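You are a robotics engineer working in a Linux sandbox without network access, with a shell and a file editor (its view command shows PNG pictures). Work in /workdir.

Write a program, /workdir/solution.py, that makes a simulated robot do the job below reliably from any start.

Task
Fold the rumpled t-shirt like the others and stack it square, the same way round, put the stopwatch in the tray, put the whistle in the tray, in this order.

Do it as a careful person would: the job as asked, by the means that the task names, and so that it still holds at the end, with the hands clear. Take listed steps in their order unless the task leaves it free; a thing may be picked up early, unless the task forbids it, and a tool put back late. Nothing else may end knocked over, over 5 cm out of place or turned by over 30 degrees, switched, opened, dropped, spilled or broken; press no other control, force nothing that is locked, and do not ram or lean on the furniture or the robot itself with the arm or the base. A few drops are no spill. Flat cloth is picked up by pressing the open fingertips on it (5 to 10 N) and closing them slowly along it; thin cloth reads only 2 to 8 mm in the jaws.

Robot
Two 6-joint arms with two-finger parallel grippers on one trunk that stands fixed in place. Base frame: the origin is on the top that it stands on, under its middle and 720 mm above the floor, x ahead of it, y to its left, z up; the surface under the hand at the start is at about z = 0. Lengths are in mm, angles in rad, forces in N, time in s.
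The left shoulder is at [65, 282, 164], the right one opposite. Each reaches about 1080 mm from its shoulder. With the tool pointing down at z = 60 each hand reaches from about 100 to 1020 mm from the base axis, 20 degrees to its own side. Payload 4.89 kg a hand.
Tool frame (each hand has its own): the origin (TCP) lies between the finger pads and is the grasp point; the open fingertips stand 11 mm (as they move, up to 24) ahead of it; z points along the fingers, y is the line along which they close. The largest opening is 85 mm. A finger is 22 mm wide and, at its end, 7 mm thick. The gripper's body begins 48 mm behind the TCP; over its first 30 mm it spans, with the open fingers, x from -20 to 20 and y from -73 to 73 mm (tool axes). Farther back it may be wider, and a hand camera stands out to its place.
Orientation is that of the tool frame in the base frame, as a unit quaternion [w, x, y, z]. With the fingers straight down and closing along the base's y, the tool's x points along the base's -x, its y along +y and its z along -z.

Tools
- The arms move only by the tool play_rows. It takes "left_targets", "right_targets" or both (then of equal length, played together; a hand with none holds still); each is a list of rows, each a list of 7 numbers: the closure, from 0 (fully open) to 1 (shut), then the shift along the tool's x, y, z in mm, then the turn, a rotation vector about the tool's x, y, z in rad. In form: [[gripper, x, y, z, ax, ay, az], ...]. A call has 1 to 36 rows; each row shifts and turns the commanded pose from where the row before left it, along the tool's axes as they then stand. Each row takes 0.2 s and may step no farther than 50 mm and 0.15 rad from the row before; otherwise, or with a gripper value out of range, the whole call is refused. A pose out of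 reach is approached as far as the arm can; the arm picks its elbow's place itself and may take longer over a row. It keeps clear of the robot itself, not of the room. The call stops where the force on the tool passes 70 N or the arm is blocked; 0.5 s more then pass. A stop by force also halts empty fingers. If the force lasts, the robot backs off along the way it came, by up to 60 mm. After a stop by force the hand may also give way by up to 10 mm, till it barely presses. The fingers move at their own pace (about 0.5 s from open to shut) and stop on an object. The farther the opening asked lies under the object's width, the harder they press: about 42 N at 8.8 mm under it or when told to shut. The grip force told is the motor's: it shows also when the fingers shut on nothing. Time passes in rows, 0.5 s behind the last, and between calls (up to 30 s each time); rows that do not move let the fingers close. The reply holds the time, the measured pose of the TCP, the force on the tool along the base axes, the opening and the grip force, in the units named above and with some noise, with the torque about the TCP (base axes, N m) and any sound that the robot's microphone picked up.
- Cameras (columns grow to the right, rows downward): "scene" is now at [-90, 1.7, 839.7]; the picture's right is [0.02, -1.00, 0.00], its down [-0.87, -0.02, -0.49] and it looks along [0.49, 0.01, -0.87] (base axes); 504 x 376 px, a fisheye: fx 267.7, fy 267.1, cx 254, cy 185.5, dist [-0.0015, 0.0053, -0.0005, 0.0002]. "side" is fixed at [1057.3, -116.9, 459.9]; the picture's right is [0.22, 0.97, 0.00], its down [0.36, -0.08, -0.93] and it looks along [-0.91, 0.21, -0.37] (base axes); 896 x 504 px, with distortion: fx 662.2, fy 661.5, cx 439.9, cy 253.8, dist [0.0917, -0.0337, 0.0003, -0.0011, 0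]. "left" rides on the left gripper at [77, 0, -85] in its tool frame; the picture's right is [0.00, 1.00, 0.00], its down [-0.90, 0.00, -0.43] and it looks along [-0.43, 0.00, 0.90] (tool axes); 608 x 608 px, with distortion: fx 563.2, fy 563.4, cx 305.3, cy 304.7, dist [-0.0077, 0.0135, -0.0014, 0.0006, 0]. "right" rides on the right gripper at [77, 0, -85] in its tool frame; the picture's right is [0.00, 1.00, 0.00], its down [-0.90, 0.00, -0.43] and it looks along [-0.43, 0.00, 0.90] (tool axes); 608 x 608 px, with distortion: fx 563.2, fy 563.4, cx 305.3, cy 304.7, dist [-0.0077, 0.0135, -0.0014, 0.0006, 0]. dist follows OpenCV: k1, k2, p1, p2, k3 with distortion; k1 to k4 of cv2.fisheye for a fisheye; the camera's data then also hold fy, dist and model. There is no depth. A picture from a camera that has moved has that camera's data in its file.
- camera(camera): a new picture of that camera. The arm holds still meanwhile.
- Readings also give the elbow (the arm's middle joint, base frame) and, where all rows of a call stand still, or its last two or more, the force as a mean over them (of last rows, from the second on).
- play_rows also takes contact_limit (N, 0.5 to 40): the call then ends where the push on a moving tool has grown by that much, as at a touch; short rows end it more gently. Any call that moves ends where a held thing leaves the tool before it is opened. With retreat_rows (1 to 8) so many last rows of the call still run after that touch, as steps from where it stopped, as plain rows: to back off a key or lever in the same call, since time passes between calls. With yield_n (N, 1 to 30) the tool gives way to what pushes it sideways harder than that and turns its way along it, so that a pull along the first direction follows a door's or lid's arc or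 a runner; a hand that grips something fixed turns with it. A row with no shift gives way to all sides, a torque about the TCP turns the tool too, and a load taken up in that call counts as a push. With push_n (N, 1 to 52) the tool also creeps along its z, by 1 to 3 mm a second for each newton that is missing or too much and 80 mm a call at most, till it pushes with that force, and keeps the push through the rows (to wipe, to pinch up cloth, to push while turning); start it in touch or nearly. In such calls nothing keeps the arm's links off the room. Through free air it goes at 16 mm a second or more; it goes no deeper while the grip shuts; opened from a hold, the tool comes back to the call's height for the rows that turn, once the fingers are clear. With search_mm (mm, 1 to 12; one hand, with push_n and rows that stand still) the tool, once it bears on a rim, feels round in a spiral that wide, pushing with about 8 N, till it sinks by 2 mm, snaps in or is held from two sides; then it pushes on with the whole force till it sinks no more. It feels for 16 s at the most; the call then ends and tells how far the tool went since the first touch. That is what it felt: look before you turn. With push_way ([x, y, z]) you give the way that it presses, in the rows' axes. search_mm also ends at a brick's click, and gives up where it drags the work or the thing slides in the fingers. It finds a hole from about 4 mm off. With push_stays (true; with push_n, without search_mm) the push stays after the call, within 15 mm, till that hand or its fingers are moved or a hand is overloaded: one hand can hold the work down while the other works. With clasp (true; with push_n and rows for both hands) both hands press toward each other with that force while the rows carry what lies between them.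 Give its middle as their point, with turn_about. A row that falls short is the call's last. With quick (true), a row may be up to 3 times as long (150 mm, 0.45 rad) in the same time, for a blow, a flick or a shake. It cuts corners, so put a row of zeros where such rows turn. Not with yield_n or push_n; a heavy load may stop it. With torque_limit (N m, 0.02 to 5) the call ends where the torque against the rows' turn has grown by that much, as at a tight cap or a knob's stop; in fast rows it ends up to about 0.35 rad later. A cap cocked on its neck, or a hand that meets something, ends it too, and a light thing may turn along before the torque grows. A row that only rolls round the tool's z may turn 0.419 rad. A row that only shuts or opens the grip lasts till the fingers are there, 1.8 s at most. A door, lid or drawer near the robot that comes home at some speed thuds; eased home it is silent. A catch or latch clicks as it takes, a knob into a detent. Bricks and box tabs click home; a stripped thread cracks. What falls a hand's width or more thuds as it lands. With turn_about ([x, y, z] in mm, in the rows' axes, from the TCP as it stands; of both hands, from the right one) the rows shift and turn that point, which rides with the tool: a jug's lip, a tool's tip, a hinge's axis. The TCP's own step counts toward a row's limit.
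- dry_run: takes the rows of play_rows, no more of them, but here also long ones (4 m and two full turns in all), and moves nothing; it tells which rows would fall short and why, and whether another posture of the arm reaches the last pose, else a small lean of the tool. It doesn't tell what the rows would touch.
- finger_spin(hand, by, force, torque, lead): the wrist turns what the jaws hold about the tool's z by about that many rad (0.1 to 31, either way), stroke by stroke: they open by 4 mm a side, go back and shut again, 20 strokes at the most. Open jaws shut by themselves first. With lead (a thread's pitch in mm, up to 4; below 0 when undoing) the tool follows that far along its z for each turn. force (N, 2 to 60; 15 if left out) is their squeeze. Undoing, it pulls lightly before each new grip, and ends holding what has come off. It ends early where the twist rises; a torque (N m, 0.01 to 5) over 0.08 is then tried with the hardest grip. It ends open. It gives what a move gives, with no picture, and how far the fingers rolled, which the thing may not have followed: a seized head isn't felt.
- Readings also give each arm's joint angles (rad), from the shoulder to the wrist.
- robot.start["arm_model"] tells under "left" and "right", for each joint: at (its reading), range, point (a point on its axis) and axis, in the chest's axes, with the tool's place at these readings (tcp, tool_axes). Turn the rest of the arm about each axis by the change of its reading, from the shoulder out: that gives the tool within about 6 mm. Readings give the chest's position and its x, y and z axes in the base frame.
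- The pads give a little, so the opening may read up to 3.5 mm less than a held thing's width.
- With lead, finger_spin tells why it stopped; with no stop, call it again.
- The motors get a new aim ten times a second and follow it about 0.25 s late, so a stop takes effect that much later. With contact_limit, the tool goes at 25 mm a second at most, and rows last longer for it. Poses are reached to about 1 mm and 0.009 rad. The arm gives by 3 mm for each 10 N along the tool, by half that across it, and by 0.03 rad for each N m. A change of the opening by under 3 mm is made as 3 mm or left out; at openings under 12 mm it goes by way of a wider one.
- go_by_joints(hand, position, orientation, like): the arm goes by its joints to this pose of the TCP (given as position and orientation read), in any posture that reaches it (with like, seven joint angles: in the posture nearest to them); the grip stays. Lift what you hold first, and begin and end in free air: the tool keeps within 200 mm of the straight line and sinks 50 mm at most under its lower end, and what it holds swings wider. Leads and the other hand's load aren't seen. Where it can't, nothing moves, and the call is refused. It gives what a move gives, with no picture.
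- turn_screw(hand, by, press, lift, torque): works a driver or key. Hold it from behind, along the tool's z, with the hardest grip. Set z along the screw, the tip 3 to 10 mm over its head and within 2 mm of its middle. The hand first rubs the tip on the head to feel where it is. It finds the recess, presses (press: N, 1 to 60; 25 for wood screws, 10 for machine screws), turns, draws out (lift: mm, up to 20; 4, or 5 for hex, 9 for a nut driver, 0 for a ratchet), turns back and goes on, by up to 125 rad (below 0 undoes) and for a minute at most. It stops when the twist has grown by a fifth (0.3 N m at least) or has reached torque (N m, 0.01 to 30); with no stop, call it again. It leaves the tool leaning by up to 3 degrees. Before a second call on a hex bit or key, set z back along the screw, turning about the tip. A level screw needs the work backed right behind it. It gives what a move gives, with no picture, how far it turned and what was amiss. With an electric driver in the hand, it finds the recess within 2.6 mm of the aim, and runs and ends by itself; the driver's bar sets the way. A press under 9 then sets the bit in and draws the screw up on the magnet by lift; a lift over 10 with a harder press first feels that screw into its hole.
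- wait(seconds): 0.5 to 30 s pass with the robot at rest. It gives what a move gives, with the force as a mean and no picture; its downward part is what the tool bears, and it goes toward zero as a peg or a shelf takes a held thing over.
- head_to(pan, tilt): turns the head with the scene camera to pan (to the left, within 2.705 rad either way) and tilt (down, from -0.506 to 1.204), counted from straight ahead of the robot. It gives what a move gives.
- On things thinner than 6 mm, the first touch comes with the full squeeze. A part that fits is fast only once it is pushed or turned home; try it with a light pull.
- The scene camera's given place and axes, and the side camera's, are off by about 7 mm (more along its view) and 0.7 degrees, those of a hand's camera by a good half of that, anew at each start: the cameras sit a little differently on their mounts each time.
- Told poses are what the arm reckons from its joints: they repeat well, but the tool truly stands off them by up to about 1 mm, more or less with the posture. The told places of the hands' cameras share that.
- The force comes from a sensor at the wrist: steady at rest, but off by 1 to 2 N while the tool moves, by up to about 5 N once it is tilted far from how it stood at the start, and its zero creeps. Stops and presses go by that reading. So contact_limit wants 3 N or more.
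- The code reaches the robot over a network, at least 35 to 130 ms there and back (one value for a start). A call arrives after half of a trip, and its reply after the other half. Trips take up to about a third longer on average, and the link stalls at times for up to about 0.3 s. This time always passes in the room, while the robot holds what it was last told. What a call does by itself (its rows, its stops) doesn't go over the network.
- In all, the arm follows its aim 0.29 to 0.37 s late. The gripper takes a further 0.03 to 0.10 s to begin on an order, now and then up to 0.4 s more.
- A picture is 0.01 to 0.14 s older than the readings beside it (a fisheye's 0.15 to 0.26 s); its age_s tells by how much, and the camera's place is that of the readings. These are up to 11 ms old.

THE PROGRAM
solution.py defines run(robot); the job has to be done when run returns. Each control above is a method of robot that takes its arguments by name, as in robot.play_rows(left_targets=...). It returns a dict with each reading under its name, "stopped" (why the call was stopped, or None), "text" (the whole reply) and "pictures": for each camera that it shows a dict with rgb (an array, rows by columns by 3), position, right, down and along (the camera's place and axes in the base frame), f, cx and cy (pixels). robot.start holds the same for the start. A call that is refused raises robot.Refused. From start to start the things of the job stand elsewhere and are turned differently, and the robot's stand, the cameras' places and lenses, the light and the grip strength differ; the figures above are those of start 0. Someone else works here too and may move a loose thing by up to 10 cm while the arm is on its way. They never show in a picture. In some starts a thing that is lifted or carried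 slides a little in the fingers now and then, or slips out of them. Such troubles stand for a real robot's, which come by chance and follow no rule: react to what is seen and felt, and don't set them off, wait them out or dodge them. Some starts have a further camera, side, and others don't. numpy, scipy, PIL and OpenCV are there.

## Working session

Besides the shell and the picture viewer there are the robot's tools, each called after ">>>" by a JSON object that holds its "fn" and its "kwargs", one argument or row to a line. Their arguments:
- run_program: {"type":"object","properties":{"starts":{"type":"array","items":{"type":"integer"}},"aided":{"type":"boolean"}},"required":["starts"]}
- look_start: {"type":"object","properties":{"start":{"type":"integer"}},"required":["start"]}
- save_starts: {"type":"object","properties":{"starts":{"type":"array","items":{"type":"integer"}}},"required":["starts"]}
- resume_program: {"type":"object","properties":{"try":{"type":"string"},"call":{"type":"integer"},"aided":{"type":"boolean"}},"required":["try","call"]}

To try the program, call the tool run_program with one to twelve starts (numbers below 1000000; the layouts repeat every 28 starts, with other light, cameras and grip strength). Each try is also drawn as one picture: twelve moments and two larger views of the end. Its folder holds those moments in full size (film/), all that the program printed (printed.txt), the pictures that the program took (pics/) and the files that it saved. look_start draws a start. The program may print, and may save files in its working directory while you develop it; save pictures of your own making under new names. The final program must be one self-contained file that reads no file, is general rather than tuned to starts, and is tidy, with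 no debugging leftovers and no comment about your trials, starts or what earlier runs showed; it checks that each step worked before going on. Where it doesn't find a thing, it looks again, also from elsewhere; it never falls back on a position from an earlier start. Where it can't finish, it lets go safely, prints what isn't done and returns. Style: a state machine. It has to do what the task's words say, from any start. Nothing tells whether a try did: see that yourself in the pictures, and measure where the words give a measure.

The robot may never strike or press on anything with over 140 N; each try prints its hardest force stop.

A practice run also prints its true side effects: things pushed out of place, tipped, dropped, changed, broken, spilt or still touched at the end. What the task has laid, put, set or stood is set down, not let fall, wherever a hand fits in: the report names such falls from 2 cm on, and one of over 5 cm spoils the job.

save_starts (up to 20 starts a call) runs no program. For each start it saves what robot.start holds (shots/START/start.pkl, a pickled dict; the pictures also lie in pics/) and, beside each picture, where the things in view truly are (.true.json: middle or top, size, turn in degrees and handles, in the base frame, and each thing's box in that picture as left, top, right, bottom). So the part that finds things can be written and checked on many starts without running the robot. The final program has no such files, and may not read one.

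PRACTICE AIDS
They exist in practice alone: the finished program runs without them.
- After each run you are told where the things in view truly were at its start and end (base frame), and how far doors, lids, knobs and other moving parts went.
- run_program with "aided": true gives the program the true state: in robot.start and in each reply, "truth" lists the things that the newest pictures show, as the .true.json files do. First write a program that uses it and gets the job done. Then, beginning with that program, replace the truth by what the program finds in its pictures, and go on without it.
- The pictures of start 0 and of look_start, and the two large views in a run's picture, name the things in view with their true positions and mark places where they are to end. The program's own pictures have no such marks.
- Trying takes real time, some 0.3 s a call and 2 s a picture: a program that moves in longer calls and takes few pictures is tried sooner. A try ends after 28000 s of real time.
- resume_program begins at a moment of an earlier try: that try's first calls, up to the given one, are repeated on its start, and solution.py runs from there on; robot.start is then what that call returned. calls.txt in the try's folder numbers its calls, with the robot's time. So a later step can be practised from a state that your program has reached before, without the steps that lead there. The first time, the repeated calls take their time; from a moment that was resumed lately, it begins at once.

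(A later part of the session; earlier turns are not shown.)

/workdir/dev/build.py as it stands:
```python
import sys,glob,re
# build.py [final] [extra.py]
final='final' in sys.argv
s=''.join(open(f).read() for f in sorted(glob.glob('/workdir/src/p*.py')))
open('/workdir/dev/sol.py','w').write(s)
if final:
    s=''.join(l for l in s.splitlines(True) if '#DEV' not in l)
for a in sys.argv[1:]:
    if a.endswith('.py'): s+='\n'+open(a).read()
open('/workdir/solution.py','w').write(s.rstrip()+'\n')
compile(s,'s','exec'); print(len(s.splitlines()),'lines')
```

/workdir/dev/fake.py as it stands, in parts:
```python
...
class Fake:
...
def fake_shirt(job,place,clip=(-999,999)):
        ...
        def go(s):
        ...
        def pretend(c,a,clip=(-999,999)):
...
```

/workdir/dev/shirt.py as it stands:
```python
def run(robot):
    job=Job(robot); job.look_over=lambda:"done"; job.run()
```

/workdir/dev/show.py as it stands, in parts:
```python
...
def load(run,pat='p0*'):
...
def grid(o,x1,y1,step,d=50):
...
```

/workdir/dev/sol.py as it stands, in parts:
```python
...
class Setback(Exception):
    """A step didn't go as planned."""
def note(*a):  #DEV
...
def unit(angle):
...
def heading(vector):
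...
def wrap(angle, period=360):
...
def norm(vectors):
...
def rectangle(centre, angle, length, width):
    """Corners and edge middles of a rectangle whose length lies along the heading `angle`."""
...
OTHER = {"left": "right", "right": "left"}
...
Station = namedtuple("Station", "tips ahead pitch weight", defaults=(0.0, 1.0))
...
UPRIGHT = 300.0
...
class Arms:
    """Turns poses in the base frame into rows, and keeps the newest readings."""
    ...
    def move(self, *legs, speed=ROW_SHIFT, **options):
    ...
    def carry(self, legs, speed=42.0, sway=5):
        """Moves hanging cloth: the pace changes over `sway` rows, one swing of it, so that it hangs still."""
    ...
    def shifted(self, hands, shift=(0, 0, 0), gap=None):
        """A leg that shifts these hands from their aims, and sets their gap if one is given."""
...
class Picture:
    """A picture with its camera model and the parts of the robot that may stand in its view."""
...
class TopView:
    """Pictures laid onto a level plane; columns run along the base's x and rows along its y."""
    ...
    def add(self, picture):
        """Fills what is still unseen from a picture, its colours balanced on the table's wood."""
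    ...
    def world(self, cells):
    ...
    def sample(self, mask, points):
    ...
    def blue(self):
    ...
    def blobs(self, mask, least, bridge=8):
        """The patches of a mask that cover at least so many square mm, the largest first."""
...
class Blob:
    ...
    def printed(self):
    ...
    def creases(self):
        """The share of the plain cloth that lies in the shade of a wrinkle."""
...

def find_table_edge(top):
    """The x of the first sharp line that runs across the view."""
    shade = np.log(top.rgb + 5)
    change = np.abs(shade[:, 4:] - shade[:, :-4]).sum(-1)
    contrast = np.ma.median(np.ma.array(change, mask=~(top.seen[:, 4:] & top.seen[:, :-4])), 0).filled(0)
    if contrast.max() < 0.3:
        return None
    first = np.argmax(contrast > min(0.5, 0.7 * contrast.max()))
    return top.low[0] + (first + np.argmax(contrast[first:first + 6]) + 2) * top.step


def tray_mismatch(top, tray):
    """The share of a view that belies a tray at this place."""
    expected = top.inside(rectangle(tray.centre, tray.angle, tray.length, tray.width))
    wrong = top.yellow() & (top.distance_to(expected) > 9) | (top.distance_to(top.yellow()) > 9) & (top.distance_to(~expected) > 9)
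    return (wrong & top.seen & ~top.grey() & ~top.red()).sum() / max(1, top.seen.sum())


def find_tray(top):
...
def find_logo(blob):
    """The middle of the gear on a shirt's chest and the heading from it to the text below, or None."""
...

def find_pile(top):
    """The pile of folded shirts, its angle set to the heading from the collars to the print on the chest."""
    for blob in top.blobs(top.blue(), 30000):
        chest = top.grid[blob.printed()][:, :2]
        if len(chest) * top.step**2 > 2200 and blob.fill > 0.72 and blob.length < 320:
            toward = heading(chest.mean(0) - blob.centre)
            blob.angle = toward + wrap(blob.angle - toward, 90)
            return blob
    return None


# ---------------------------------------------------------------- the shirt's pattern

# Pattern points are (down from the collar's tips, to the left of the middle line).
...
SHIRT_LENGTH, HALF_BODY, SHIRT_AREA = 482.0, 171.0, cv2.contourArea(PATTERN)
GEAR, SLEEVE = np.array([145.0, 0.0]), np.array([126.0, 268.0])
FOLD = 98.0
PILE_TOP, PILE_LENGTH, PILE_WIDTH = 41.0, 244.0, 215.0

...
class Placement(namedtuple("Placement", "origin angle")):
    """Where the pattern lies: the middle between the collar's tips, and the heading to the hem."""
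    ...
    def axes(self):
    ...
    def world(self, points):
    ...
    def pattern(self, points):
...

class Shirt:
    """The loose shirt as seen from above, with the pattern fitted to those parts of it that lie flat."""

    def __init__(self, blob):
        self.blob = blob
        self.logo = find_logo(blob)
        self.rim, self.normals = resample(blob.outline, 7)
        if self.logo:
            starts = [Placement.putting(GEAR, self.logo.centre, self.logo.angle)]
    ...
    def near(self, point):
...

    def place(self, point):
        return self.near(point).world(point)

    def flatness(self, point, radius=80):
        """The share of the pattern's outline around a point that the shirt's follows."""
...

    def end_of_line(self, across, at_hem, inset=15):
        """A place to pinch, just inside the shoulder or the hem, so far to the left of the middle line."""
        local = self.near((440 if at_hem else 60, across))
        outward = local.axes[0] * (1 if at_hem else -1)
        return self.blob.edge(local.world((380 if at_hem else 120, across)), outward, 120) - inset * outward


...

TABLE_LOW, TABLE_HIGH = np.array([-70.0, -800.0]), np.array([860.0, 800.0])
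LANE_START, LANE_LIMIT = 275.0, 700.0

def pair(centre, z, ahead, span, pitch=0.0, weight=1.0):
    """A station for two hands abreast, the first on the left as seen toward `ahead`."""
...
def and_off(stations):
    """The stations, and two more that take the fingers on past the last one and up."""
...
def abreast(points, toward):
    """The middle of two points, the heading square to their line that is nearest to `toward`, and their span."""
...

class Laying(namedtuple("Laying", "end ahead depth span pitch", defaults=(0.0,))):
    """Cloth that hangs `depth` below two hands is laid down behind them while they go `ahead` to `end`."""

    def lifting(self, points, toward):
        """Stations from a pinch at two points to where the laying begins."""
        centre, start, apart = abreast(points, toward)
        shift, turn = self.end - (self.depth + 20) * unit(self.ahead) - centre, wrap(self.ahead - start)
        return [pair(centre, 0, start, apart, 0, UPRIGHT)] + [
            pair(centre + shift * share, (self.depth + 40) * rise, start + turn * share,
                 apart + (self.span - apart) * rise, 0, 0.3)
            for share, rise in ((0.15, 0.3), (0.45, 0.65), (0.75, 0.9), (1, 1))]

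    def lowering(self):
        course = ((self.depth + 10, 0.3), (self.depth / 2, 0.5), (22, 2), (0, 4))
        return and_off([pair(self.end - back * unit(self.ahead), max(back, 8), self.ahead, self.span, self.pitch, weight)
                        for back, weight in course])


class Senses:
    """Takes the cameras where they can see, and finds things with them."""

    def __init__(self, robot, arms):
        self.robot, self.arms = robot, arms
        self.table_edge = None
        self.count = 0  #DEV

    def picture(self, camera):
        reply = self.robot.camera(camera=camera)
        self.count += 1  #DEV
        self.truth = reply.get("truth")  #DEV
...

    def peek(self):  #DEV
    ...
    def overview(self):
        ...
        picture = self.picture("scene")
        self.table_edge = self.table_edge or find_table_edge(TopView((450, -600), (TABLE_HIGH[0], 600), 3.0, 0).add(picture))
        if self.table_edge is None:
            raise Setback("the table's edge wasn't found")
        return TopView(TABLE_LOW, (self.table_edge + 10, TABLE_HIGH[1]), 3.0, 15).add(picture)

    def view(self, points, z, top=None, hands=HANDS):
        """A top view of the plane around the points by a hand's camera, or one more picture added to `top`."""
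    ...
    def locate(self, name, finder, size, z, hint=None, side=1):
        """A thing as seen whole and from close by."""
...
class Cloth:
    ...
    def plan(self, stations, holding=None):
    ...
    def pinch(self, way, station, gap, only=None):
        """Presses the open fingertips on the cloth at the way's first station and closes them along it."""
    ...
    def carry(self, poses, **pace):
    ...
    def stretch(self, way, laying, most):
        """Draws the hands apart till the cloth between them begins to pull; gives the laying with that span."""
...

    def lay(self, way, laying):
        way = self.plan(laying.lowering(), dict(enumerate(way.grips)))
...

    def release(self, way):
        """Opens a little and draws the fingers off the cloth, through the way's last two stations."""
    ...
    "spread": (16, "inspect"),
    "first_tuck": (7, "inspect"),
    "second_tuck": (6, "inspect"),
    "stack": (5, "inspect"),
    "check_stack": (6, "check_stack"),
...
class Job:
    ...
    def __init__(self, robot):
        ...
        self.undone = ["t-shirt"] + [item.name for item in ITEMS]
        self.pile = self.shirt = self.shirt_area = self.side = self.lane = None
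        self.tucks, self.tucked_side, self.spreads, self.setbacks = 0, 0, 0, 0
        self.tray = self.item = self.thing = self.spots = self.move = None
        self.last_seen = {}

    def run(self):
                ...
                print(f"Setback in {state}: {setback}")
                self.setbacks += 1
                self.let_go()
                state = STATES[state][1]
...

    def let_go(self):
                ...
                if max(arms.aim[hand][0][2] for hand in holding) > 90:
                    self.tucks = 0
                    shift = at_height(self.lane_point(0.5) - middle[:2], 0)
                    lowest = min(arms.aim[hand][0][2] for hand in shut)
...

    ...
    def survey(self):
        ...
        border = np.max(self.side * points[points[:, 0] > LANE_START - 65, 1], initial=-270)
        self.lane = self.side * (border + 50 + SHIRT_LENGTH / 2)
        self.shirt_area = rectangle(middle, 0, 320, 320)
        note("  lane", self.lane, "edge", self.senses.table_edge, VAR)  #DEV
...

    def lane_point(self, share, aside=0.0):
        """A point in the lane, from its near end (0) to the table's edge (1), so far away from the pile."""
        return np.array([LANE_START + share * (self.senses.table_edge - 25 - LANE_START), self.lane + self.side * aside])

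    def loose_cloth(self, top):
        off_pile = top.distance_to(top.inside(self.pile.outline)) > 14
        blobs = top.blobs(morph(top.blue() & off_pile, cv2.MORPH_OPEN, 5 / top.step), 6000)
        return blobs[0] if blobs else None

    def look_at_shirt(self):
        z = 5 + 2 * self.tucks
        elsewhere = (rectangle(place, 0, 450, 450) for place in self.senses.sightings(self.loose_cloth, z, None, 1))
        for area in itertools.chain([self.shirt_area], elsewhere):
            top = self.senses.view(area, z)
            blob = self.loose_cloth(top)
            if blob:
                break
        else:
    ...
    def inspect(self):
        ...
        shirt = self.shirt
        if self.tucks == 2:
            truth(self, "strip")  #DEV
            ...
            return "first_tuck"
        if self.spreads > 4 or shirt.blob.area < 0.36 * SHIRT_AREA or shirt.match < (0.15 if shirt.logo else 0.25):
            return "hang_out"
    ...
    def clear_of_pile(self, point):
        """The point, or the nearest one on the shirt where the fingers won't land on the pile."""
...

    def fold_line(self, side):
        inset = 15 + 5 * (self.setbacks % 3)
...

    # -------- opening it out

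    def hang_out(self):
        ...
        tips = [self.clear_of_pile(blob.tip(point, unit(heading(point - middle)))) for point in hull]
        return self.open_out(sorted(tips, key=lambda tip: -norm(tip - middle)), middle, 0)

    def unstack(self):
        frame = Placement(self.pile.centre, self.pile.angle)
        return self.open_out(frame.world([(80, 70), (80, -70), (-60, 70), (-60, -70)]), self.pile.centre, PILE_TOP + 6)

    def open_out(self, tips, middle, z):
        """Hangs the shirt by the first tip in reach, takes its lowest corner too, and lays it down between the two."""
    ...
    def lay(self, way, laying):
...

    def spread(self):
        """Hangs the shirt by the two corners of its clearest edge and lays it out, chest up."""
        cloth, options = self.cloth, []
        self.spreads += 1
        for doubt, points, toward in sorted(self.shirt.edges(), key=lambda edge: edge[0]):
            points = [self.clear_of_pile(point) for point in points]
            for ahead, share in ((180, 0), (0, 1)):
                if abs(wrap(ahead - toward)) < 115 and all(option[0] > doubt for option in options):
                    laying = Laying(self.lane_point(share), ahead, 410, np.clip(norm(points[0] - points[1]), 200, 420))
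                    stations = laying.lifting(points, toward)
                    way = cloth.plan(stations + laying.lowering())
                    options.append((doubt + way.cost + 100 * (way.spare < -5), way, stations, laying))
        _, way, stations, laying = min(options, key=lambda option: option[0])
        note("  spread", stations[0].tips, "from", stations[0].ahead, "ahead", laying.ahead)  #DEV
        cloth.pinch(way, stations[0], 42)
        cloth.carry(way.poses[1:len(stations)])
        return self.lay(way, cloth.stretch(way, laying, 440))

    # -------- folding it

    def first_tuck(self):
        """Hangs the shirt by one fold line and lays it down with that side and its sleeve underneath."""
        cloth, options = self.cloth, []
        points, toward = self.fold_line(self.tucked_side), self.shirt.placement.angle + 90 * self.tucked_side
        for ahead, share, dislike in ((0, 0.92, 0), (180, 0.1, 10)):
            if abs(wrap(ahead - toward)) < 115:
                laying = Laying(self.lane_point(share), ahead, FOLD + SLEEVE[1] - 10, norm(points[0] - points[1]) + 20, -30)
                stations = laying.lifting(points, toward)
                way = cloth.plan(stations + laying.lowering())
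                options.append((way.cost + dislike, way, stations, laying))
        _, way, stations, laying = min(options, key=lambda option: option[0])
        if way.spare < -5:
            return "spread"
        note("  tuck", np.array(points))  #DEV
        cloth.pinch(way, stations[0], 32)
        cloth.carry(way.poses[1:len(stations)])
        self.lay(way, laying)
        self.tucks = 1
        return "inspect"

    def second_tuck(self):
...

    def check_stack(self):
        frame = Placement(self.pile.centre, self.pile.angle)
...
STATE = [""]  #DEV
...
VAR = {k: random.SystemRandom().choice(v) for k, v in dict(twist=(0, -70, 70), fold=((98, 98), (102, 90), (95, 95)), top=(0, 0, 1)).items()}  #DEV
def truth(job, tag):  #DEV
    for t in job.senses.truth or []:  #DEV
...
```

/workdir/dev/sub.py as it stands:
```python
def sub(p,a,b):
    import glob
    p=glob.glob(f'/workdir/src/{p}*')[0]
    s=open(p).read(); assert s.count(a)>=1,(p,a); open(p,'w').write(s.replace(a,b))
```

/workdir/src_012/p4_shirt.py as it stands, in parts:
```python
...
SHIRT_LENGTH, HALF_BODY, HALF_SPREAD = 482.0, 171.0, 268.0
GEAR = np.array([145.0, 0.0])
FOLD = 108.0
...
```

```bash
cd /workdir && cat > /tmp/z.py <<'E'
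import sys; sys.path.insert(0,'/workdir/dev')
from sol import *
for s in range(28):
    st=pickle.load(open(f'/workdir/shots/{s}/start.pkl','rb'))
    class R: start=st
    top=TopView((450, -600), (TABLE_HIGH[0], 600), 3.0, 0).add(Picture('scene',st['pictures']['scene'],Arms(R)))
    e=find_table_edge(top); c=int((e-450)/3)
    sh=np.log(top.rgb+5); ok=top.seen[:,c-8]&top.seen[:,c+8]
    print(s,e,np.round(np.percentile(np.abs(sh[:,c-8]-sh[:,c+8]).sum(-1)[ok],(30,50)),2),end=' | ')
E
python3 /tmp/z.py; cat dev/fake.py
```

```text
0 684.0 [1.63 1.7 ] | 1 696.0 [1.59 1.68] | 2 600.0 [0.14 0.22] | 3 705.0 [1.63 1.74] | 4 687.0 [1.73 1.87] | 5 666.0 [1.28 1.75] | 6 690.0 [1.63 1.76] | 7 705.0 [1.46 1.58] | 8 696.0 [1.42 1.62] | 9 690.0 [1.55 1.63] | 10 699.0 [1.68 1.78] | 11 696.0 [1.59 1.66] | 12 702.0 [1.15 1.2 ] | 13 696.0 [1.38 1.44] | 14 693.0 [1.48 1.55] | 15 687.0 [1.71 1.79] | 16 669.0 [0.15 0.29] | 17 663.0 [1.46 1.67] | 18 693.0 [1.58 1.66] | 19 675.0 [1.5  1.87] | 20 687.0 [1.49 1.56] | 21 678.0 [1.57 1.67] | 22 696.0 [2.3  2.44] | 23 669.0 [1.51 1.61] | 24 672.0 [1.55 1.62] | 25 687.0 [1.08 1.28] | 26 699.0 [1.43 1.56] | 27 693.0 [1.28 1.55] | """A kinematic stand-in for the robot, to catch slips of the pen offline."""
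import sys; sys.path.insert(0,'/workdir/dev')
from sol import *
import sol
class Fake:
    class Refused(Exception): pass
    def __init__(s,start):
        s.start=pickle.load(open(f'/workdir/shots/{start}/start.pkl','rb')); s.r=dict(s.start); s.r['stopped']=None; s.r['text']=''
        s.scene=Picture('scene',s.start['pictures']['scene'],Arms(s)); s.worst=200
    def play_rows(s,**k):
        r=dict(s.r); P={}
        n=len(k.get('left_targets') or k['right_targets']); assert n<=36
        for h in HANDS:
            p=np.array(r[h+'_position']); w,x,y,z=r[h+'_orientation']; R=Rotation.from_quat([x,y,z,w]); P[h]=[]
            for row in k.get(h+'_targets',[[None,0,0,0,0,0,0]]*n):
                assert norm(row[1:4])<=50 and norm(row[4:])<=0.15,row
                p=p+R.apply(row[1:4]); R=R*Rotation.from_rotvec(row[4:]); P[h].append((p,R.as_matrix()))
                if row[0] is not None: r[h+'_opening']=max(4,85*(1-row[0]))
            x,y,z,w=R.as_quat(); r[h+'_position']=p; r[h+'_orientation']=[w,x,y,z]
            low=p[2]-tool_place(np.zeros(3),R.as_matrix(),r[h+'_opening'])[2]
            r[h+'_contact_force']=[0,0,max(0,(2-low)*3.3)]
        a,b=(Postures(h,[x[0] for x in P[h]],[x[1] for x in P[h]]) for h in HANDS)
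        w=[a.spare.min(),b.spare.min(),(distances(a.links,b.links)-LINK_RADII[:,None]-LINK_RADII).min()-42]
        if min(w)<0: note('   TIGHT',np.array(w))
        r['time']=round(r['time']+0.2*n+0.7,1); s.r=r; return r
    def head_to(s,pan,tilt):
        s.r=dict(s.r); s.r['head pan, tilt']=[pan,tilt]; return s.r
    def camera(s,camera):
        d=dict(s.start['pictures'][camera])
        if camera in HANDS:
            w,x,y,z=s.r[camera+'_orientation']; M=Rotation.from_quat([x,y,z,w]).as_matrix()
            d['position']=np.array(s.r[camera+'_position'])+M@CAMERA_PLACE; A=CAMERA_AXES@M.T
            d['right'],d['down'],d['along']=A
            u,v=np.meshgrid(np.arange(608),np.arange(608))
            ray=np.stack([(u-d['cx'])/d['f'],(v-d['cy'])/d['f'],u*0+1],-1)@A
            pts=d['position']+ray*((15-d['position'][2])/np.minimum(ray[...,2:],-.01))
            d['rgb']=cv2.remap(s.scene.rgb,s.scene.project(pts)[0],None,1)
        return {**s.r,'pictures':{camera:d}}
def fake_shirt(job,place,clip=(-999,999)):
    top=TopView((0,-900),(900,900),2.0,5); top.seen[:]=True; top.rgb[:]=WOOD
    q=place.pattern(top.grid[...,:2]); m=top.inside(place.world(PATTERN))&(q[...,1]>clip[0])&(q[...,1]<clip[1])
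    top.rgb[m]=(30,65,125); d=norm(q-GEAR); top.rgb[(d>20)&(d<35)]=200; top.rgb[(abs(q[...,0]-195)<8)&(abs(q[...,1])<48)]=200
    job.shirt=Shirt(top.blobs(top.blue(),6000)[0]); return job.shirt
if __name__=='__main__':
    import os; os.makedirs('/tmp/f',exist_ok=True); os.chdir('/tmp/f'); os.system('rm -f *')
    for st in sys.argv[1:]:
        note('=====',st)
        j=Job(Fake(int(st)))
        def go(s):
            STATE[0]=s; j.entered[s]+=1; note('STATE',s,j.arms.reading['time']); note(' ->',getattr(j,s)())
        def pretend(c,a,clip=(-999,999)):
            def f(z=5):
                j.senses.view(j.shirt_area,z); return fake_shirt(j,Placement.putting((241,0),np.array(c),a),clip)
            j.look_at_shirt=f; go('inspect')
        try:
            go('survey'); go('inspect'); go('hang_out')
            a=-90*j.side; k=-j.side; C=lambda a,b:sorted((k*a,k*b))
            pretend((535,j.lane-10),53*k,C(-100,999)); go('spread')
            pretend(j.lane_point(0)+(140,0),a,C(-999,150)); go('first_tuck')
            pretend(j.lane_point(.92)-(98,0),a,C(-98,999)); go('second_tuck')
            pretend(j.lane_point(.92)-(98,0),a,(-100,100)); go('stack'); j.tucks=0
            pretend(j.lane_point(1)-(140,0),a,C(-150,999)); go('first_tuck')
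            pretend(j.lane_point(.1)+(98,0),a,C(-999,98)); go('second_tuck')
            pretend(j.lane_point(.1)+(98,0),a,(-100,100)); go('stack'); go('check_stack'); go('unstack')
            pretend(j.lane_point(0)+(170,0),0); go('first_tuck')
        except Setback as e: note('SETBACK',e)
```

```bash
cd /workdir && grep -hE "lane|tail|stretch" runs/017*/log.txt | cut -c1-130; cat > /tmp/ed.py <<'E'
from sub import sub
import re,glob
def cut(p,a,b,new):
    p=glob.glob(f'/workdir/src/{p}*')[0]; s=open(p).read(); i=s.index(a); j=s.index(b,i) if b else len(s); open(p,'w').write(s[:i]+new+s[j:])
E
cp /tmp/ed.py dev/ed.py
```

```text
  lane -260.0 edge 684.0 {'twist': 70, 'fold': (95, 95), 'top': 1}
  T tail hem apart 199.03 [[422, -328, 19], [503, -147, 2], [450, -300, 3], [465, -584, 192]] [426.0, -426.0, 28.0] 195.0 [[501.0,
  tail tip [496.93, -153.29]
  stretch 550 [-0.05, 0.75, 0.4, 0.2, 0.4, 0.75, 0.35]
  stretch 345.7 [0.55, 2.35]
  lane -395.0 edge 699.0 {'twist': 70, 'fold': (95, 95), 'top': 0}
  T tail hem apart 207.13 [[419, -476, 20], [492, -283, 2], [476, -460, 1], [473, -704, 195]] [415.0, -566.0, 31.0] 195.0 [[488.0,
  tail tip [483.18, -284.53]
  stretch 550 [1.45, 1.55, 1.6, 1.65, 1.9, 2.0, 1.7]
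  stretch 435.13 [0.2, 1.8]
  lane -366.56 edge 672.0 {'twist': 70, 'fold': (98, 98), 'top': 0}
  T tail hem apart 221.07 [[420, -469, 9], [475, -255, 2], [459, -433, 1], [460, -704, 183]] [445.0, -561.0, 20.0] 188.0 [[461.0, 
  tail tip [460.6, -259.93]
  stretch 550 [0.35, 0.65, 0.65, 0.65, 0.35, 0.9, 1.2]
  stretch 447.96 [0.55, 1.8, 3.85]
  lane -136.0 edge 705.0 {'twist': 0, 'fold': (98, 98), 'top': 0}
  T tail hem apart 74.5 [[493, -168, 24], [498, -97, 2], [425, -109, 1], [477, -462, 187]] [487.0, -277.0, 25.0] 188.0 [[477.0, -4
  tail tip [530.39, -51.23]
  stretch 530 [0.6, 0.65, 0.8, 1.0, 1.5, 2.25]
  stretch 366.97 [0.15, 0.65, 0.6, 0.65, 0.65, 0.65, 1.25, 2.8]
  stretch 404.76 [0.55, 1.9, 3.85]
  lane -27.3 edge 696.0 {'twist': -70, 'fold': (102, 90), 'top': 0}
  T tail hem apart 148.02 [[509, -133, 10], [486, 13, 2], [478, 23, 1], [473, -353, 186]] [463.0, -207.0, 25.0] 190.0 [[602.0, -10
  tail tip [475.3, 29.84]
  stretch 550 [0.15, 0.65, 0.7, -0.0, 0.7, 1.1, 1.8]
  stretch 352.26 [0.0, 1.85]
  stretch 359.65 [0.0, 3.05]
  lane -296.0 edge 705.0 {'twist': 0, 'fold': (102, 90), 'top': 1}
  T tail hem apart 79.35 [[491, -325, 24], [497, -249, 2], [399, -267, 1], [477, -623, 179]] [497.0, -462.0, 5.0] 185.0 [[551.0, -
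  tail tip [532.71, -202.07]
  stretch 550 [0.55, 1.35, 1.45, 1.4, 1.15, 1.7, 3.2]
  stretch 404.87 [0.4, 1.55, 2.65]
```

```bash
cd /workdir && PYTHONPATH=dev python3 - <<'E'
from ed import *
cut('p3','def find_table_edge','def tray_mismatch','''def find_table_edge(top):
    """The x of the first sharp line that runs across the view, and whether another table adjoins there."""
    shade = np.log(top.rgb + 5)

    def contrast(apart):
        change = np.abs(np.roll(shade, apart, 1) - np.roll(shade, -apart, 1)).sum(-1)
        seen = np.pad(top.seen[:, 2 * apart:] & top.seen[:, :-2 * apart], ((0, 0), (apart, apart)))
        return np.ma.median(np.ma.array(change, mask=~seen), 0).filled(0)

    sharp = contrast(2)
    if sharp.max() < 0.3:
        raise Setback("the table's edge wasn't found")
    first = np.argmax(sharp > min(0.5, 0.7 * sharp.max()))
    column = first + np.argmax(sharp[first:first + 6])
    return top.low[0] + column * top.step, contrast(8)[column] < 0.6


''')
cut('p3','def find_pile',None,'''def find_pile(top):
    """The pile of folded shirts; its angle is the heading from the top one's collar to the print on its chest."""
    for blob in top.blobs(top.blue(), 30000):
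        chest = top.grid[blob.printed()][:, :2]
        if len(chest) * top.step**2 > 2200 and blob.fill > 0.72 and blob.length < 360:
            toward = heading(chest.mean(0) - blob.centre)
            blob.angle = toward + wrap(blob.angle - toward, 90)
            logo = find_logo(blob)
            if logo and (blob.length > 258 or blob.width > 230):
                blob.centre, blob.angle = logo.centre - 21 * unit(logo.angle), logo.angle
            return blob
    return None
''')
sub('p4','FOLD = 98.0\n','')
sub('p4','GEAR, SLEEVE = np.array([145.0, 0.0]), np.array([126.0, 268.0])','GEAR = np.array([145.0, 0.0])')
sub('p4','''    def place(self, point):
        return self.near(point).world(point)

''','')
sub('p4','class Shirt:','''# An edge to hang the shirt by: how doubtful it is, two places to pinch, the heading to lay it toward so that
# the chest is up, the heading of the collar from that one, and how far the shirt hangs down.
Edge = namedtuple("Edge", "doubt points toward collar depth")


class Shirt:''')
cut('p4','    def end_of_line',None,'''    def shoulder(self, across):
        """A place to pinch just inside the top edge, so far to the left of the middle line."""
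        local = self.near((60, across))
        return self.blob.edge(local.world((120, across)), -local.axes[0], 120) + 15 * local.axes[0]

    def extent(self, across):
        """How far down the pattern the shirt begins and ends, so far to the left of the middle line."""
        start, down = self.placement.world((150, across)), self.placement.axes[0]
        return self.placement.pattern([self.blob.edge(start, way * down) for way in (-1, 1)])[:, 0]

    def edges(self):
        angle = self.placement.angle + (0 if self.logo else 180)
        shoulders, hems, doubts = {}, {}, {}
        for side in (1, -1):
            corner = self.placement.world((SHIRT_LENGTH, side * HALF_BODY))
            hems[side] = self.blob.tip(corner, unit(self.placement.angle + side * 35))
            hem_beneath = self.blob.area < 0.75 * SHIRT_AREA and norm(hems[side] - corner) > 70
            by_sleeve = hem_beneath and self.flatness((100, side * 220), 50) > 0.6
            shoulders[side] = self.shoulder(side * (194 if by_sleeve else 145))
            doubts[side] = [40 * (1 - self.flatness((down, side * across), 70))
                            for down, across in ((49, 158), (126, 268), (330, HALF_BODY), (SHIRT_LENGTH, HALF_BODY))]
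            yield Edge(sum(doubts[side]) + 25, [shoulders[side], hems[side]], angle + 90 * side, None, 410)
        note("  doubts", {k: np.round(v).tolist() for k, v in doubts.items()})  #DEV
        yield Edge(sum(doubts[1][:2] + doubts[-1][:2]), list(shoulders.values()), angle + 180, 0, 410)
        yield Edge(sum(doubts[1][2:] + doubts[-1][2:]) + 20, list(hems.values()), angle, 180, 455)

    def lies_open(self):
        """Whether the shirt lies chest up with little of it hidden, and flat along its shoulders."""
        flat = [self.flatness((down, side * across), 60) for down, across in ((10, 40), (45, 140)) for side in (1, -1)]
        note("  flat", np.array(flat), "share", self.blob.area / SHIRT_AREA, "creases", self.blob.creases())  #DEV
        return self.logo and min(flat) > 0.75 and self.blob.area > 0.82 * SHIRT_AREA

    def is_halved(self, leeway):
        """Whether the shirt is folded straight across to the pile's length, its hem showing behind both shoulders."""
        if not self.logo or not 0.45 < self.blob.area / SHIRT_AREA < 0.65:
            return False
        tops, folds = np.array([self.extent(across) for across in (-146, -80, 0, 80, 146)]).T
        note("  halved", tops, folds, "collar", self.flatness((10, 0), 70), "creases", self.blob.creases())  #DEV
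        return (np.abs(folds - PILE_LENGTH).max() < 14 + leeway and np.ptp(folds) < 14 + leeway
                and tops.min() > 2 - leeway and tops.max() < 38 + leeway and self.blob.creases() < 0.08)


def is_neat_stack(top, pile):
    """Whether the shirt on top lies chest up, smooth, square and within the pile's edges."""
    blob = next((blob for blob in top.blobs(top.blue(), 30000) if top.sample(blob.mask, pile.origin)), None)
    logo = blob and find_logo(blob)
    if not logo:
        return False
    overhang = (np.abs(pile.pattern(blob.outline)) - (PILE_LENGTH / 2, PILE_WIDTH / 2)).max()
    off = np.abs(pile.pattern(logo.centre) + (PILE_LENGTH / 2, 0) - GEAR).max()
    note("  STACK", pile.pattern(blob.outline).min(0), pile.pattern(blob.outline).max(0), "logo", pile.pattern(logo.centre), wrap(logo.angle - pile.angle), "fill", blob.fill, "creases", blob.creases())  #DEV
    return overhang < 22 and off < 20 and abs(wrap(logo.angle - pile.angle)) < 10 and blob.creases() < 0.1
''')
cut('p5','class Laying','class Senses','''def lifting(points, toward, over, height, ahead, span):
    """Stations from a pinch at two points up to a height over another place, turning from `toward` to `ahead`."""
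    centre, start, apart = abreast(points, toward)
    return [pair(centre, 0, start, apart, 0, UPRIGHT)] + [
        pair(centre + (over - centre) * share, height * rise, start + wrap(ahead - start) * share,
             apart + (span - apart) * rise, 0, 0.3)
        for share, rise in ((0.15, 0.3), (0.45, 0.65), (0.75, 0.9), (1, 1))]


class Laying(namedtuple("Laying", "end ahead depth span")):
    """Cloth that hangs `depth` below two hands is laid down behind them while they go `ahead` to `end`."""

    @property
    def start(self):
        return self.end - (self.depth + 20) * unit(self.ahead)

    def lowering(self):
        course = ((self.depth + 10, 0.3), (self.depth / 2, 0.5), (22, 2), (0, 4))
        return and_off([pair(self.end - back * unit(self.ahead), max(back, 8), self.ahead, self.span, 0, weight)
                        for back, weight in course])


''')
sub('p5','self.table_edge = None\n','self.table_edge = self.adjoined = None\n')
cut('p5','        self.table_edge = self.table_edge or','        return TopView(TABLE_LOW','''        if self.table_edge is None:
            self.table_edge, self.adjoined = find_table_edge(TopView((450, -600), (860, 600), 3.0, 0).add(picture))
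''')
sub('p5','TABLE_LOW, TABLE_HIGH = np.array([-70.0, -800.0]), np.array([860.0, 800.0])\n','')
sub('p5','TopView(TABLE_LOW, (self.table_edge + 10, TABLE_HIGH[1]), 3.0, 15)','TopView((-70, -800), (self.table_edge + 10, 800), 3.0, 15)')
sub('p6','''    "first_tuck": (7, "inspect"),
    "second_tuck": (6, "inspect"),
''','''    "halve": (8, "inspect"),
''')
sub('p6','''self.side = self.lane = None
        self.tucks, self.tucked_side, self.spreads, self.setbacks = 0, 0, 0, 0
''','''self.side = self.lane = self.collar_way = None
        self.spreads, self.trailed = 0, False
''')
sub('p6','                self.setbacks += 1\n','')
sub('p6','                    self.tucks = 0\n','')
sub('p6','''self.lane = self.side * (border + 50 + SHIRT_LENGTH / 2)
''','''self.lane = self.side * (border + 300)
        self.collar_way = 180 if abs(wrap(self.pile.angle)) < 90 else 0
''')
cut('p6','    def lane_point','    def loose_cloth','''    def lane_point(self, share, aside=0.0):
        """A point in the lane, from its near end (0) to its far end (1), so far away from the pile."""
        far = self.senses.table_edge - (70 if self.senses.adjoined else 25)
        return np.array([LANE_START + share * (far - LANE_START), self.lane + self.side * aside])

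    def laying(self, ahead, depth, span, margin=0.0):
        """A laying in the lane that keeps off any adjoining table."""
        if ahead == 0:
            end = self.lane_point(1) - (margin, 0)
        elif ahead == 180:
            beyond = self.lane_point(1)[0] + (20 if self.senses.adjoined else 95)
            end = np.array([min(LANE_START + margin, beyond - depth - 20), self.lane])
        else:
            end = self.lane_point(0.5) + (depth / 2 - 10) * unit(ahead)
        return Laying(end + (0, self.side * margin), ahead, depth, span)

''')
sub('p6','        z = 5 + 2 * self.tucks\n','')
sub('p6','def look_at_shirt(self):','def look_at_shirt(self, z=7):')
cut('p6','''        if self.tucks == 2:''','''        if self.spreads > 4''','''        if shirt.is_halved(leeway=3 * (self.entered["halve"] - 1)):
            truth(self, "halved")  #DEV
            return "stack"
        if shirt.lies_open() and abs(wrap(shirt.placement.angle + 180 - self.collar_way)) < 115:
            return "halve"
''')
cut('p6','    def fold_line','    # -------- opening it out','')
sub('p6','''        return self.open_out(sorted(tips, key=lambda tip: -norm(tip - middle)), middle, 0)''','''        tips.sort(key=lambda tip: self.side * tip[1] if self.trailed else -norm(tip - middle))
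        return self.open_out(tips, 0, (*middle, 260))''')
sub('p6','(-60, -70)]), self.pile.centre, PILE_TOP + 6)','(-60, -70)]), PILE_TOP + 6, (*frame.origin, 600))')
cut('p6','    def open_out','    def lay(self','''    def open_out(self, tips, z, lifted):
        """Hangs the shirt by the first tip in reach, takes its lowest corner too, and lays it down between the two."""
        cloth, side = self.cloth, self.side
        self.spreads, self.trailed = 0, False
        first, room = "left" if side > 0 else "right", LANE_LIMIT - side * self.lane
        trail = [Station([(*self.lane_point(0.5, min(aside, room)), height)], twist) for aside, height, twist
                 in ((-215, 680, 70), (-215, 600, 70), (-95, 555, 70), (85, 440, 70), (235, 280, 35), (325, 170, 0))]
        for tip in tips:
            across = wrap(heading(tip - lifted[:2]) + 90, 180)
            stations = [Station([(*tip, z)], across, 0, UPRIGHT), Station([lifted], across * 0.6)]
            way = cloth.plan(stations + trail, {0: (first,)})
            if way.spare > 5:
                break
        cloth.pinch(way, stations[0], 70)
        cloth.carry(way.poses[1:3], speed=48, sway=2)
        self.senses.peek()  #DEV
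        cloth.carry(way.poses[3:])

        held = trail[-1].tips[0]
        tail = self.loose_cloth(self.senses.view(rectangle(self.lane_point(0.5, -100), 0, 240, 300), 8, hands=[OTHER[first]]))
        truth(self, "tail")  #DEV
        tip = tail and self.clear_of_pile(tail.tip(self.lane_point(0.5, -215), np.array([0, -side]), 300))
        if tail is None or norm(tip - held[:2]) < 340:
            self.trailed, self.shirt_area = True, rectangle(self.lane_point(0.5, 150), 0, 300, 480)
            self.arms.move(self.arms.shifted([first], (0, 40 * side, -150)), speed=30)
            raise Setback("the shirt didn't hang by a corner")
        ahead = 180 - self.collar_way
        laying, order = self.laying(ahead, 330, 430, margin=38), -side if ahead else side
        stations = [Station([held, (*tip, 0)][::order], ahead, 0, UPRIGHT),
                    pair(self.lane_point(0.5, 38), 270, ahead, 430), pair(laying.start, 390, ahead, 430)]
        holding = {int(order < 0): (first, (way.grips[0][1] + bool(ahead)) % 2)}
        way = cloth.plan(stations + laying._replace(span=520).lowering(), holding)
        note("  tail tip", tip)  #DEV
        cloth.pinch(way, stations[0], 50, only=OTHER[first])
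        cloth.carry(way.poses[1:len(stations)])
        return self.lay(way, cloth.stretch(way, laying, 550))

''')
cut('p6','    def spread(self)','    def check_stack','''    def spread(self):
        """Hangs the shirt by the two corners of its clearest edge and lays it out, chest up."""
        cloth, options = self.cloth, []
        self.spreads += 1
        for edge in sorted(self.shirt.edges(), key=lambda edge: edge.doubt):
            points = [self.clear_of_pile(point) for point in edge.points]
            aheads = (180, 0) if edge.collar is None else ((self.collar_way + edge.collar) % 360, 90, -90)
            for ahead in aheads:
                doubt = edge.doubt + 10 * (ahead != aheads[0])
                if abs(wrap(ahead - edge.toward)) < 125 and all(option[0] > doubt for option in options):
                    laying = self.laying(ahead, edge.depth, np.clip(norm(points[0] - points[1]), 200, 420))
                    stations = lifting(points, edge.toward, laying.start, edge.depth + 40, ahead, laying.span)
                    way = cloth.plan(stations + laying.lowering())
                    options.append((doubt + way.cost + 100 * (way.spare < -5), way, stations, laying))
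        _, way, stations, laying = min(options, key=lambda option: option[0])
        if way.spare < -20:
            return "hang_out"
        note("  spread", stations[0].tips, "from", stations[0].ahead, "ahead", laying.ahead)  #DEV
        cloth.pinch(way, stations[0], 42)
        cloth.carry(way.poses[1:len(stations)])
        return self.lay(way, cloth.stretch(way, laying, 440))

    # -------- folding it

    def halve(self):
        """Hangs the shirt by its shoulders, lays its lower half face down and its upper half back over that."""
        cloth, shirt, ahead = self.cloth, self.shirt, self.collar_way
        points = [shirt.shoulder(side * VAR["hu"]) for side in (1, -1)]
        down = shirt.placement.pattern(points)[:, 0].mean()
        collar = self.lane_point(0.45) + PILE_LENGTH / 2 * unit(ahead)
        hem, fold, end = (collar - back * unit(ahead) for back in (VAR["hem"], PILE_LENGTH, down))
        depth, upper, span = SHIRT_LENGTH - down, PILE_LENGTH - down, norm(points[0] - points[1]) + 10
        stations = lifting(points, shirt.placement.angle + 180, hem, depth + 40, ahead, span)
        course = ((hem, depth + 15, 0.3), ((hem + fold) / 2, (depth + upper) / 2, 0.3), (fold, upper, 0.3),
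                  ((fold + end) / 2, upper / 2, 0.5), (end - 22 * unit(ahead), 22, 2), (end, 14, 4))
        way = cloth.plan(and_off(stations + [pair(place, z, ahead, span, 0, weight) for place, z, weight in course]))
        cloth.pinch(way, stations[0], 36)
        cloth.carry(way.poses[1:len(stations)])
        cloth.carry(way.poses[len(stations):-2], speed=32, sway=2)
        cloth.release(way)
        self.shirt_area = rectangle(self.lane_point(0.45), 0, 320, 570)
        return "inspect"

    def stack(self):
        """Hangs the halved shirt by one fold line and lays it to and fro on the pile, both sides underneath."""
        self.pile = self.senses.locate("pile", find_pile, 300, 30, self.pile.centre)
        cloth, options = self.cloth, [self.stacking(side) for side in (1, -1)]
        way, stations = min(((cloth.plan(stations), stations) for stations in options), key=lambda option: option[0].cost)
        note("  stack from", stations[0].tips)  #DEV
        cloth.pinch(way, stations[0], 42)
        cloth.carry(way.poses[1:6])
        self.senses.peek()  #DEV
        truth(self, "hang")  #DEV
        cloth.carry(way.poses[6:9], speed=28, sway=3)
        cloth.carry(way.poses[9:-2], speed=28, sway=2)
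        cloth.release(way)
        return "check_stack"

    def stacking(self, side):
        """The stations for stacking the shirt by the fold line on this side."""
        flat, pile = self.shirt.placement, Placement(self.pile.centre, self.pile.angle)
        length = self.shirt.extent(side * VAR["fold"])[1]
        middle, span = length / 2 + 14, length - 72
        centre, start, ahead = flat.world((middle, side * VAR["fold"])), flat.angle + 90 * side, pile.angle + 90 * side
        raised, over = flat.world((middle, -side * 50)), pile.world((14, side * 70))
        before = np.array([max(over[0], LANE_START + 90), over[1]])
        stations = [pair(centre, 0, start, span, 0, UPRIGHT), pair((centre + raised) / 2, 130, start, span, 0, 0.3)]
        stations += [pair(place, z, start + wrap(ahead - start) * turned, span + 4, 0, 0.3) for place, z, turned
                     in ((raised, 350, 0), ((raised + before) / 2, 430, 0.6), (before, 430, 1), (over, 425, 1))]
        course = ((70, 345, 0, 0.3), (-20, 262, 0, 0.3), (-114, 215 + VAR["j"], 0, 0.5), (-110, 190 + VAR["j"], 0, 0.5),
                  (-8, 102, -15, 1), (64, 34, -30, 2), (88, 16, -30, 4))
        return and_off(stations + [pair(pile.world((14, side * across)), PILE_TOP + z, ahead, span + 4, *tilt)
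                                   for across, z, *tilt in course])

''')
cut('p9','VAR =','def truth','VAR = {k: random.SystemRandom().choice(v) for k, v in dict(hu=(155, 168), hem=(3,), fold=(106,), j=(12, 20)).items()}  #DEV\n')
E
python3 - <<'E'
s=open('/workdir/dev/fake.py').read()
s=s.replace("def fake_shirt(job,place,clip=(-999,999)):","def fake_shirt(job,place,clip=(-999,999)):").replace("    top.rgb[m]=(30","    if clip[0]==-998: m=m&(q[...,0]<244)|(abs(q[...,1])<171)&(abs(q[...,0]-133)<111)\n    if clip[0]==-997: m&=(q-(126,-268))@np.array([.777,-.63])<10\n    top.rgb[m]=(30")
s=s[:s.index("            a=-90*j.side")]+'''            r=180-j.collar_way; f=unit(r)
            pretend(j.laying(r,330,0,38).end-30*f+45*unit(r+90),39+r,(-997,999)); go('spread')
            c=j.shirt_area.mean(0); pretend(c,float(open('log.txt').read().split('ahead')[-1].split()[0])+180); go('halve')
            pretend(j.lane_point(.45)+119*f,r,(-998,999)); go('stack'); go('check_stack'); go('unstack')
        except Setback as e: note('SETBACK',e)
'''
open('/workdir/dev/fake.py','w').write(s)
E
python3 dev/build.py dev/shirt.py; sed -i 's/norm(tip - held\[:2\]) < 340/False/' dev/sol.py; time python3 dev/fake.py 0 12 7 2 16; grep -E "=====|STATE|plan|TIGHT|SETB|->|lane|ahead|routes" /tmp/f/log.txt | sed "s/[(),']//g; s/  plan/ P/; s/left/l/g; s/right/r/g" | cut -c1-110 | awk '/STATE|=====/{printf "\n"}{printf "%s;",$0}' | grep -v "STATE inspect"
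```

```text
1512 lines

===== 0;
STATE survey 0.0;  lane -269.0 edge 684.0 {hu: 168 hem: 3 fold: 106 j: 12}; -> inspect;
STATE hang_out 4.0; P r 1 spare 23.56 cost 2.28; P l 1 r 1 spare 54.08 cost 0.01; P l 1 r 1 spare 72.78 cost 0.02; -> inspect;
STATE spread 46.1; P r 0 l 0 spare 19.92 cost 5.11;  spread [[537.35 -489.51 0.0] [357.14 -264.4 0.0]] from 218.68 ahead 180; P r 0 l 0 spare 39.04 cost 3.53; -> inspect;
STATE halve 74.8; P r 1 l 0 spare 23.59 cost 2.61; -> inspect;
STATE stack 96.3; P r 1 l 1 spare 19.01 cost 10.14; P r 0 l 0 spare 19.01 cost 10.06;  routes [-5.0 13.0] 16; -> check_stack;
STATE check_stack 118.3;   TIGHT [156.87 132.29 -2.24]; -> look_over;
STATE unstack 121.2; P r 0 spare 12.69 cost 5.35; P l 0 r 0 spare 54.08 cost 0.07; P l 0 r 0 spare 70.29 cost 0.02; -> inspect;
===== 12;
STATE survey 0.0;  lane -410.0 edge 702.0 {hu: 168 hem: 3 fold: 106 j: 12}; -> inspect;
STATE hang_out 3.6; P r 1 spare 22.96 cost 1.3; P l 0 r 1 spare 21.22 cost 0.97; P l 0 r 1 spare 49.41 cost 0.21; -> inspect;
STATE spread 46.5; P r 1 l 0 spare -0.31 cost 15.53; P r 0 l 0 spare -32.0 cost 105.43;  spread [[556.85 -629.01 0.0] [375.13 -405.86 0.0]] from 219.16 ahead 180;   TIGHT [18.83 38.54 -1.38];   TIGHT [25.97 38.54 -1.41];   TIGHT [28.12 38.54 -0.82]; P r 1 l 0 spare 28.84 cost 1.27; -> inspect;
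STATE halve 77.8; P r 1 l 0 spare 20.78 cost 1.16; -> inspect;
STATE stack 97.5; P r 1 l 1 spare 4.2 cost 16.08; P r 0 l 0 spare -43.64 cost 67.08; -> check_stack;
STATE check_stack 121.1; -> look_over;
STATE unstack 123.8; P r 0 spare 17.86 cost 6.58; P l 0 r 0 spare 21.22 cost 0.6; P l 0 r 0 spare 49.41 cost 0.21; -> inspect;
===== 7;
STATE survey 0.0;  lane -45.81 edge 705.0 {hu: 168 hem: 3 fold: 106 j: 12}; -> inspect;
STATE hang_out 6.2; P r 1 spare 22.67 cost 5.52; P l 1 r 1 spare 84.03 cost 0.25; P l 1 r 1 spare 89.62 cost 0.01; -> inspect;
STATE spread 48.3; P r 0 l 0 spare 41.35 cost 1.34;  spread [[559.56 -265.05 0.0] [378.72 -41.02 0.0]] from 218.91 ahead 180; P r 0 l 0 spare 28.74 cost 0.75; -> inspect;
STATE halve 76.8; P r 0 l 0 spare 46.22 cost 0.29; -> inspect;
STATE stack 96.9; P r 1 l 1 spare -6.94 cost 64.83; P l 0 r 0 spare 14.15 cost 13.77; -> check_stack;
STATE check_stack 118.7; -> look_over;
STATE unstack 121.2; P r 0 spare -32.0 cost 58.14; P r 1 spare -4.05 cost 21.31; P r 1 spare -3.61 cost 21.7; P r 0 spare -36.41 cost 62.35;SETBACK the arms have no room to take the shirt there;
===== 2;
STATE survey 0.0;  lane 199.0 edge 600.0 {hu: 168 hem: 3 fold: 106 j: 12}; -> inspect;
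STATE hang_out 9.2; P l 1 spare 14.78 cost 6.95; P r 1 l 0 spare 9.4 cost 7.16; P r 1 l 0 spare 15.9 cost 4.78; -> inspect;
STATE spread 55.3; P l 1 r 0 spare 20.38 cost 3.24;  spread [[283.53 418.97 0.0] [462.56 193.63 0.0]] from 38.47 ahead 0; P l 1 r 0 spare 28.42 cost 1.17; -> inspect;
STATE halve 83.8; P l 1 r 0 spare 32.06 cost 0.52; -> inspect;
STATE stack 104.3; P l 1 r 0 spare 9.34 cost 22.9; P r 1 l 1 spare 16.92 cost 16.95;  routes [-30.0 -30.0 -35.0 -45.0 -34.0 17.0] 30; -> check_stack;
STATE check_stack 131.9;  routes [-64.0 -37.0 -77.0 -51.0 -103.0 -116.0 -24.0 -48.0 -85.0 -77.0 -24.0 -24.0 -24.0 -48.0 -24.0 -48.0] 3;   TIGHT [45.1 -33.97 -23.52]; -> look_over;
STATE unstack 139.2; P l 1 spare 29.15 cost 3.91;  routes [-26.0 -26.0 -26.0 -26.0 -76.0 -76.0 -76.0 -76.0 -57.0 -57.0 -57.0 -57.0 -76.0 -76.0 -76.0 -76.0] 33;SETBACK no free way for the arms;
===== 16;
STATE survey 0.0;  routes [-27.0 0.0] 13;   TIGHT [69.72 185.81 -12.68];  routes [-31.0 -46.0 9.0] 19;  routes [-80.0 -27.0 29.0] 13;  lane 271.0 edge 669.0 {hu: 168 hem: 3 fold: 106 j: 12}; -> inspect;
STATE hang_out 25.2; P l 1 spare 29.58 cost 4.14; P r 1 l 0 spare 21.27 cost 1.27; P r 1 l 0 spare 30.84 cost 1.0; -> inspect;
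STATE spread 70.3; P l 1 r 0 spare 16.37 cost 1.62;  spread [[352.92 491.54 0.0] [532.87 266.43 0.0]] from 38.64 ahead 0;   TIGHT [21.28 111.02 -2.3];   TIGHT [23.48 110.53 -13.37];   TIGHT [26.19 110.48 -22.09];   TIGHT [29.39 110.85 -28.06];   TIGHT [33.06 111.65 -30.96]; P l 1 r 0 spare 52.87 cost 0.8;   TIGHT [45.57 92.03 -12.85]; -> inspect;
STATE halve 98.6; P l 1 r 0 spare 22.74 cost 0.52; -> inspect;
STATE stack 118.5;  routes [-58.0 -58.0 -58.0 -58.0 -89.0 -89.0 -89.0 -89.0 -73.0 -73.0 -73.0 -73.0 -90.0 -90.0 -90.0 -89.0] 16;SETBACK no free way for the arms;
real	0m49.284s
user	0m48.604s
sys	0m0.980s
```

```bash
cd /workdir && python3 dev/build.py dev/shirt.py; cat > dev/sum.sh <<'E'
for d in $(ls -dv runs/$1*); do echo; echo "== $d"; grep -E "STATE|SETBACK|${2:-lane|  halved|STACK|T end}" $d/log.txt | sed 's/STATE //' | cut -c1-${3:-200} | awk '/^[a-z_]+ [0-9.]+$/{if($1!="inspect")printf "%s@%d ",$1,$2; next}{print}'; done
E
```

```text
1512 lines
```

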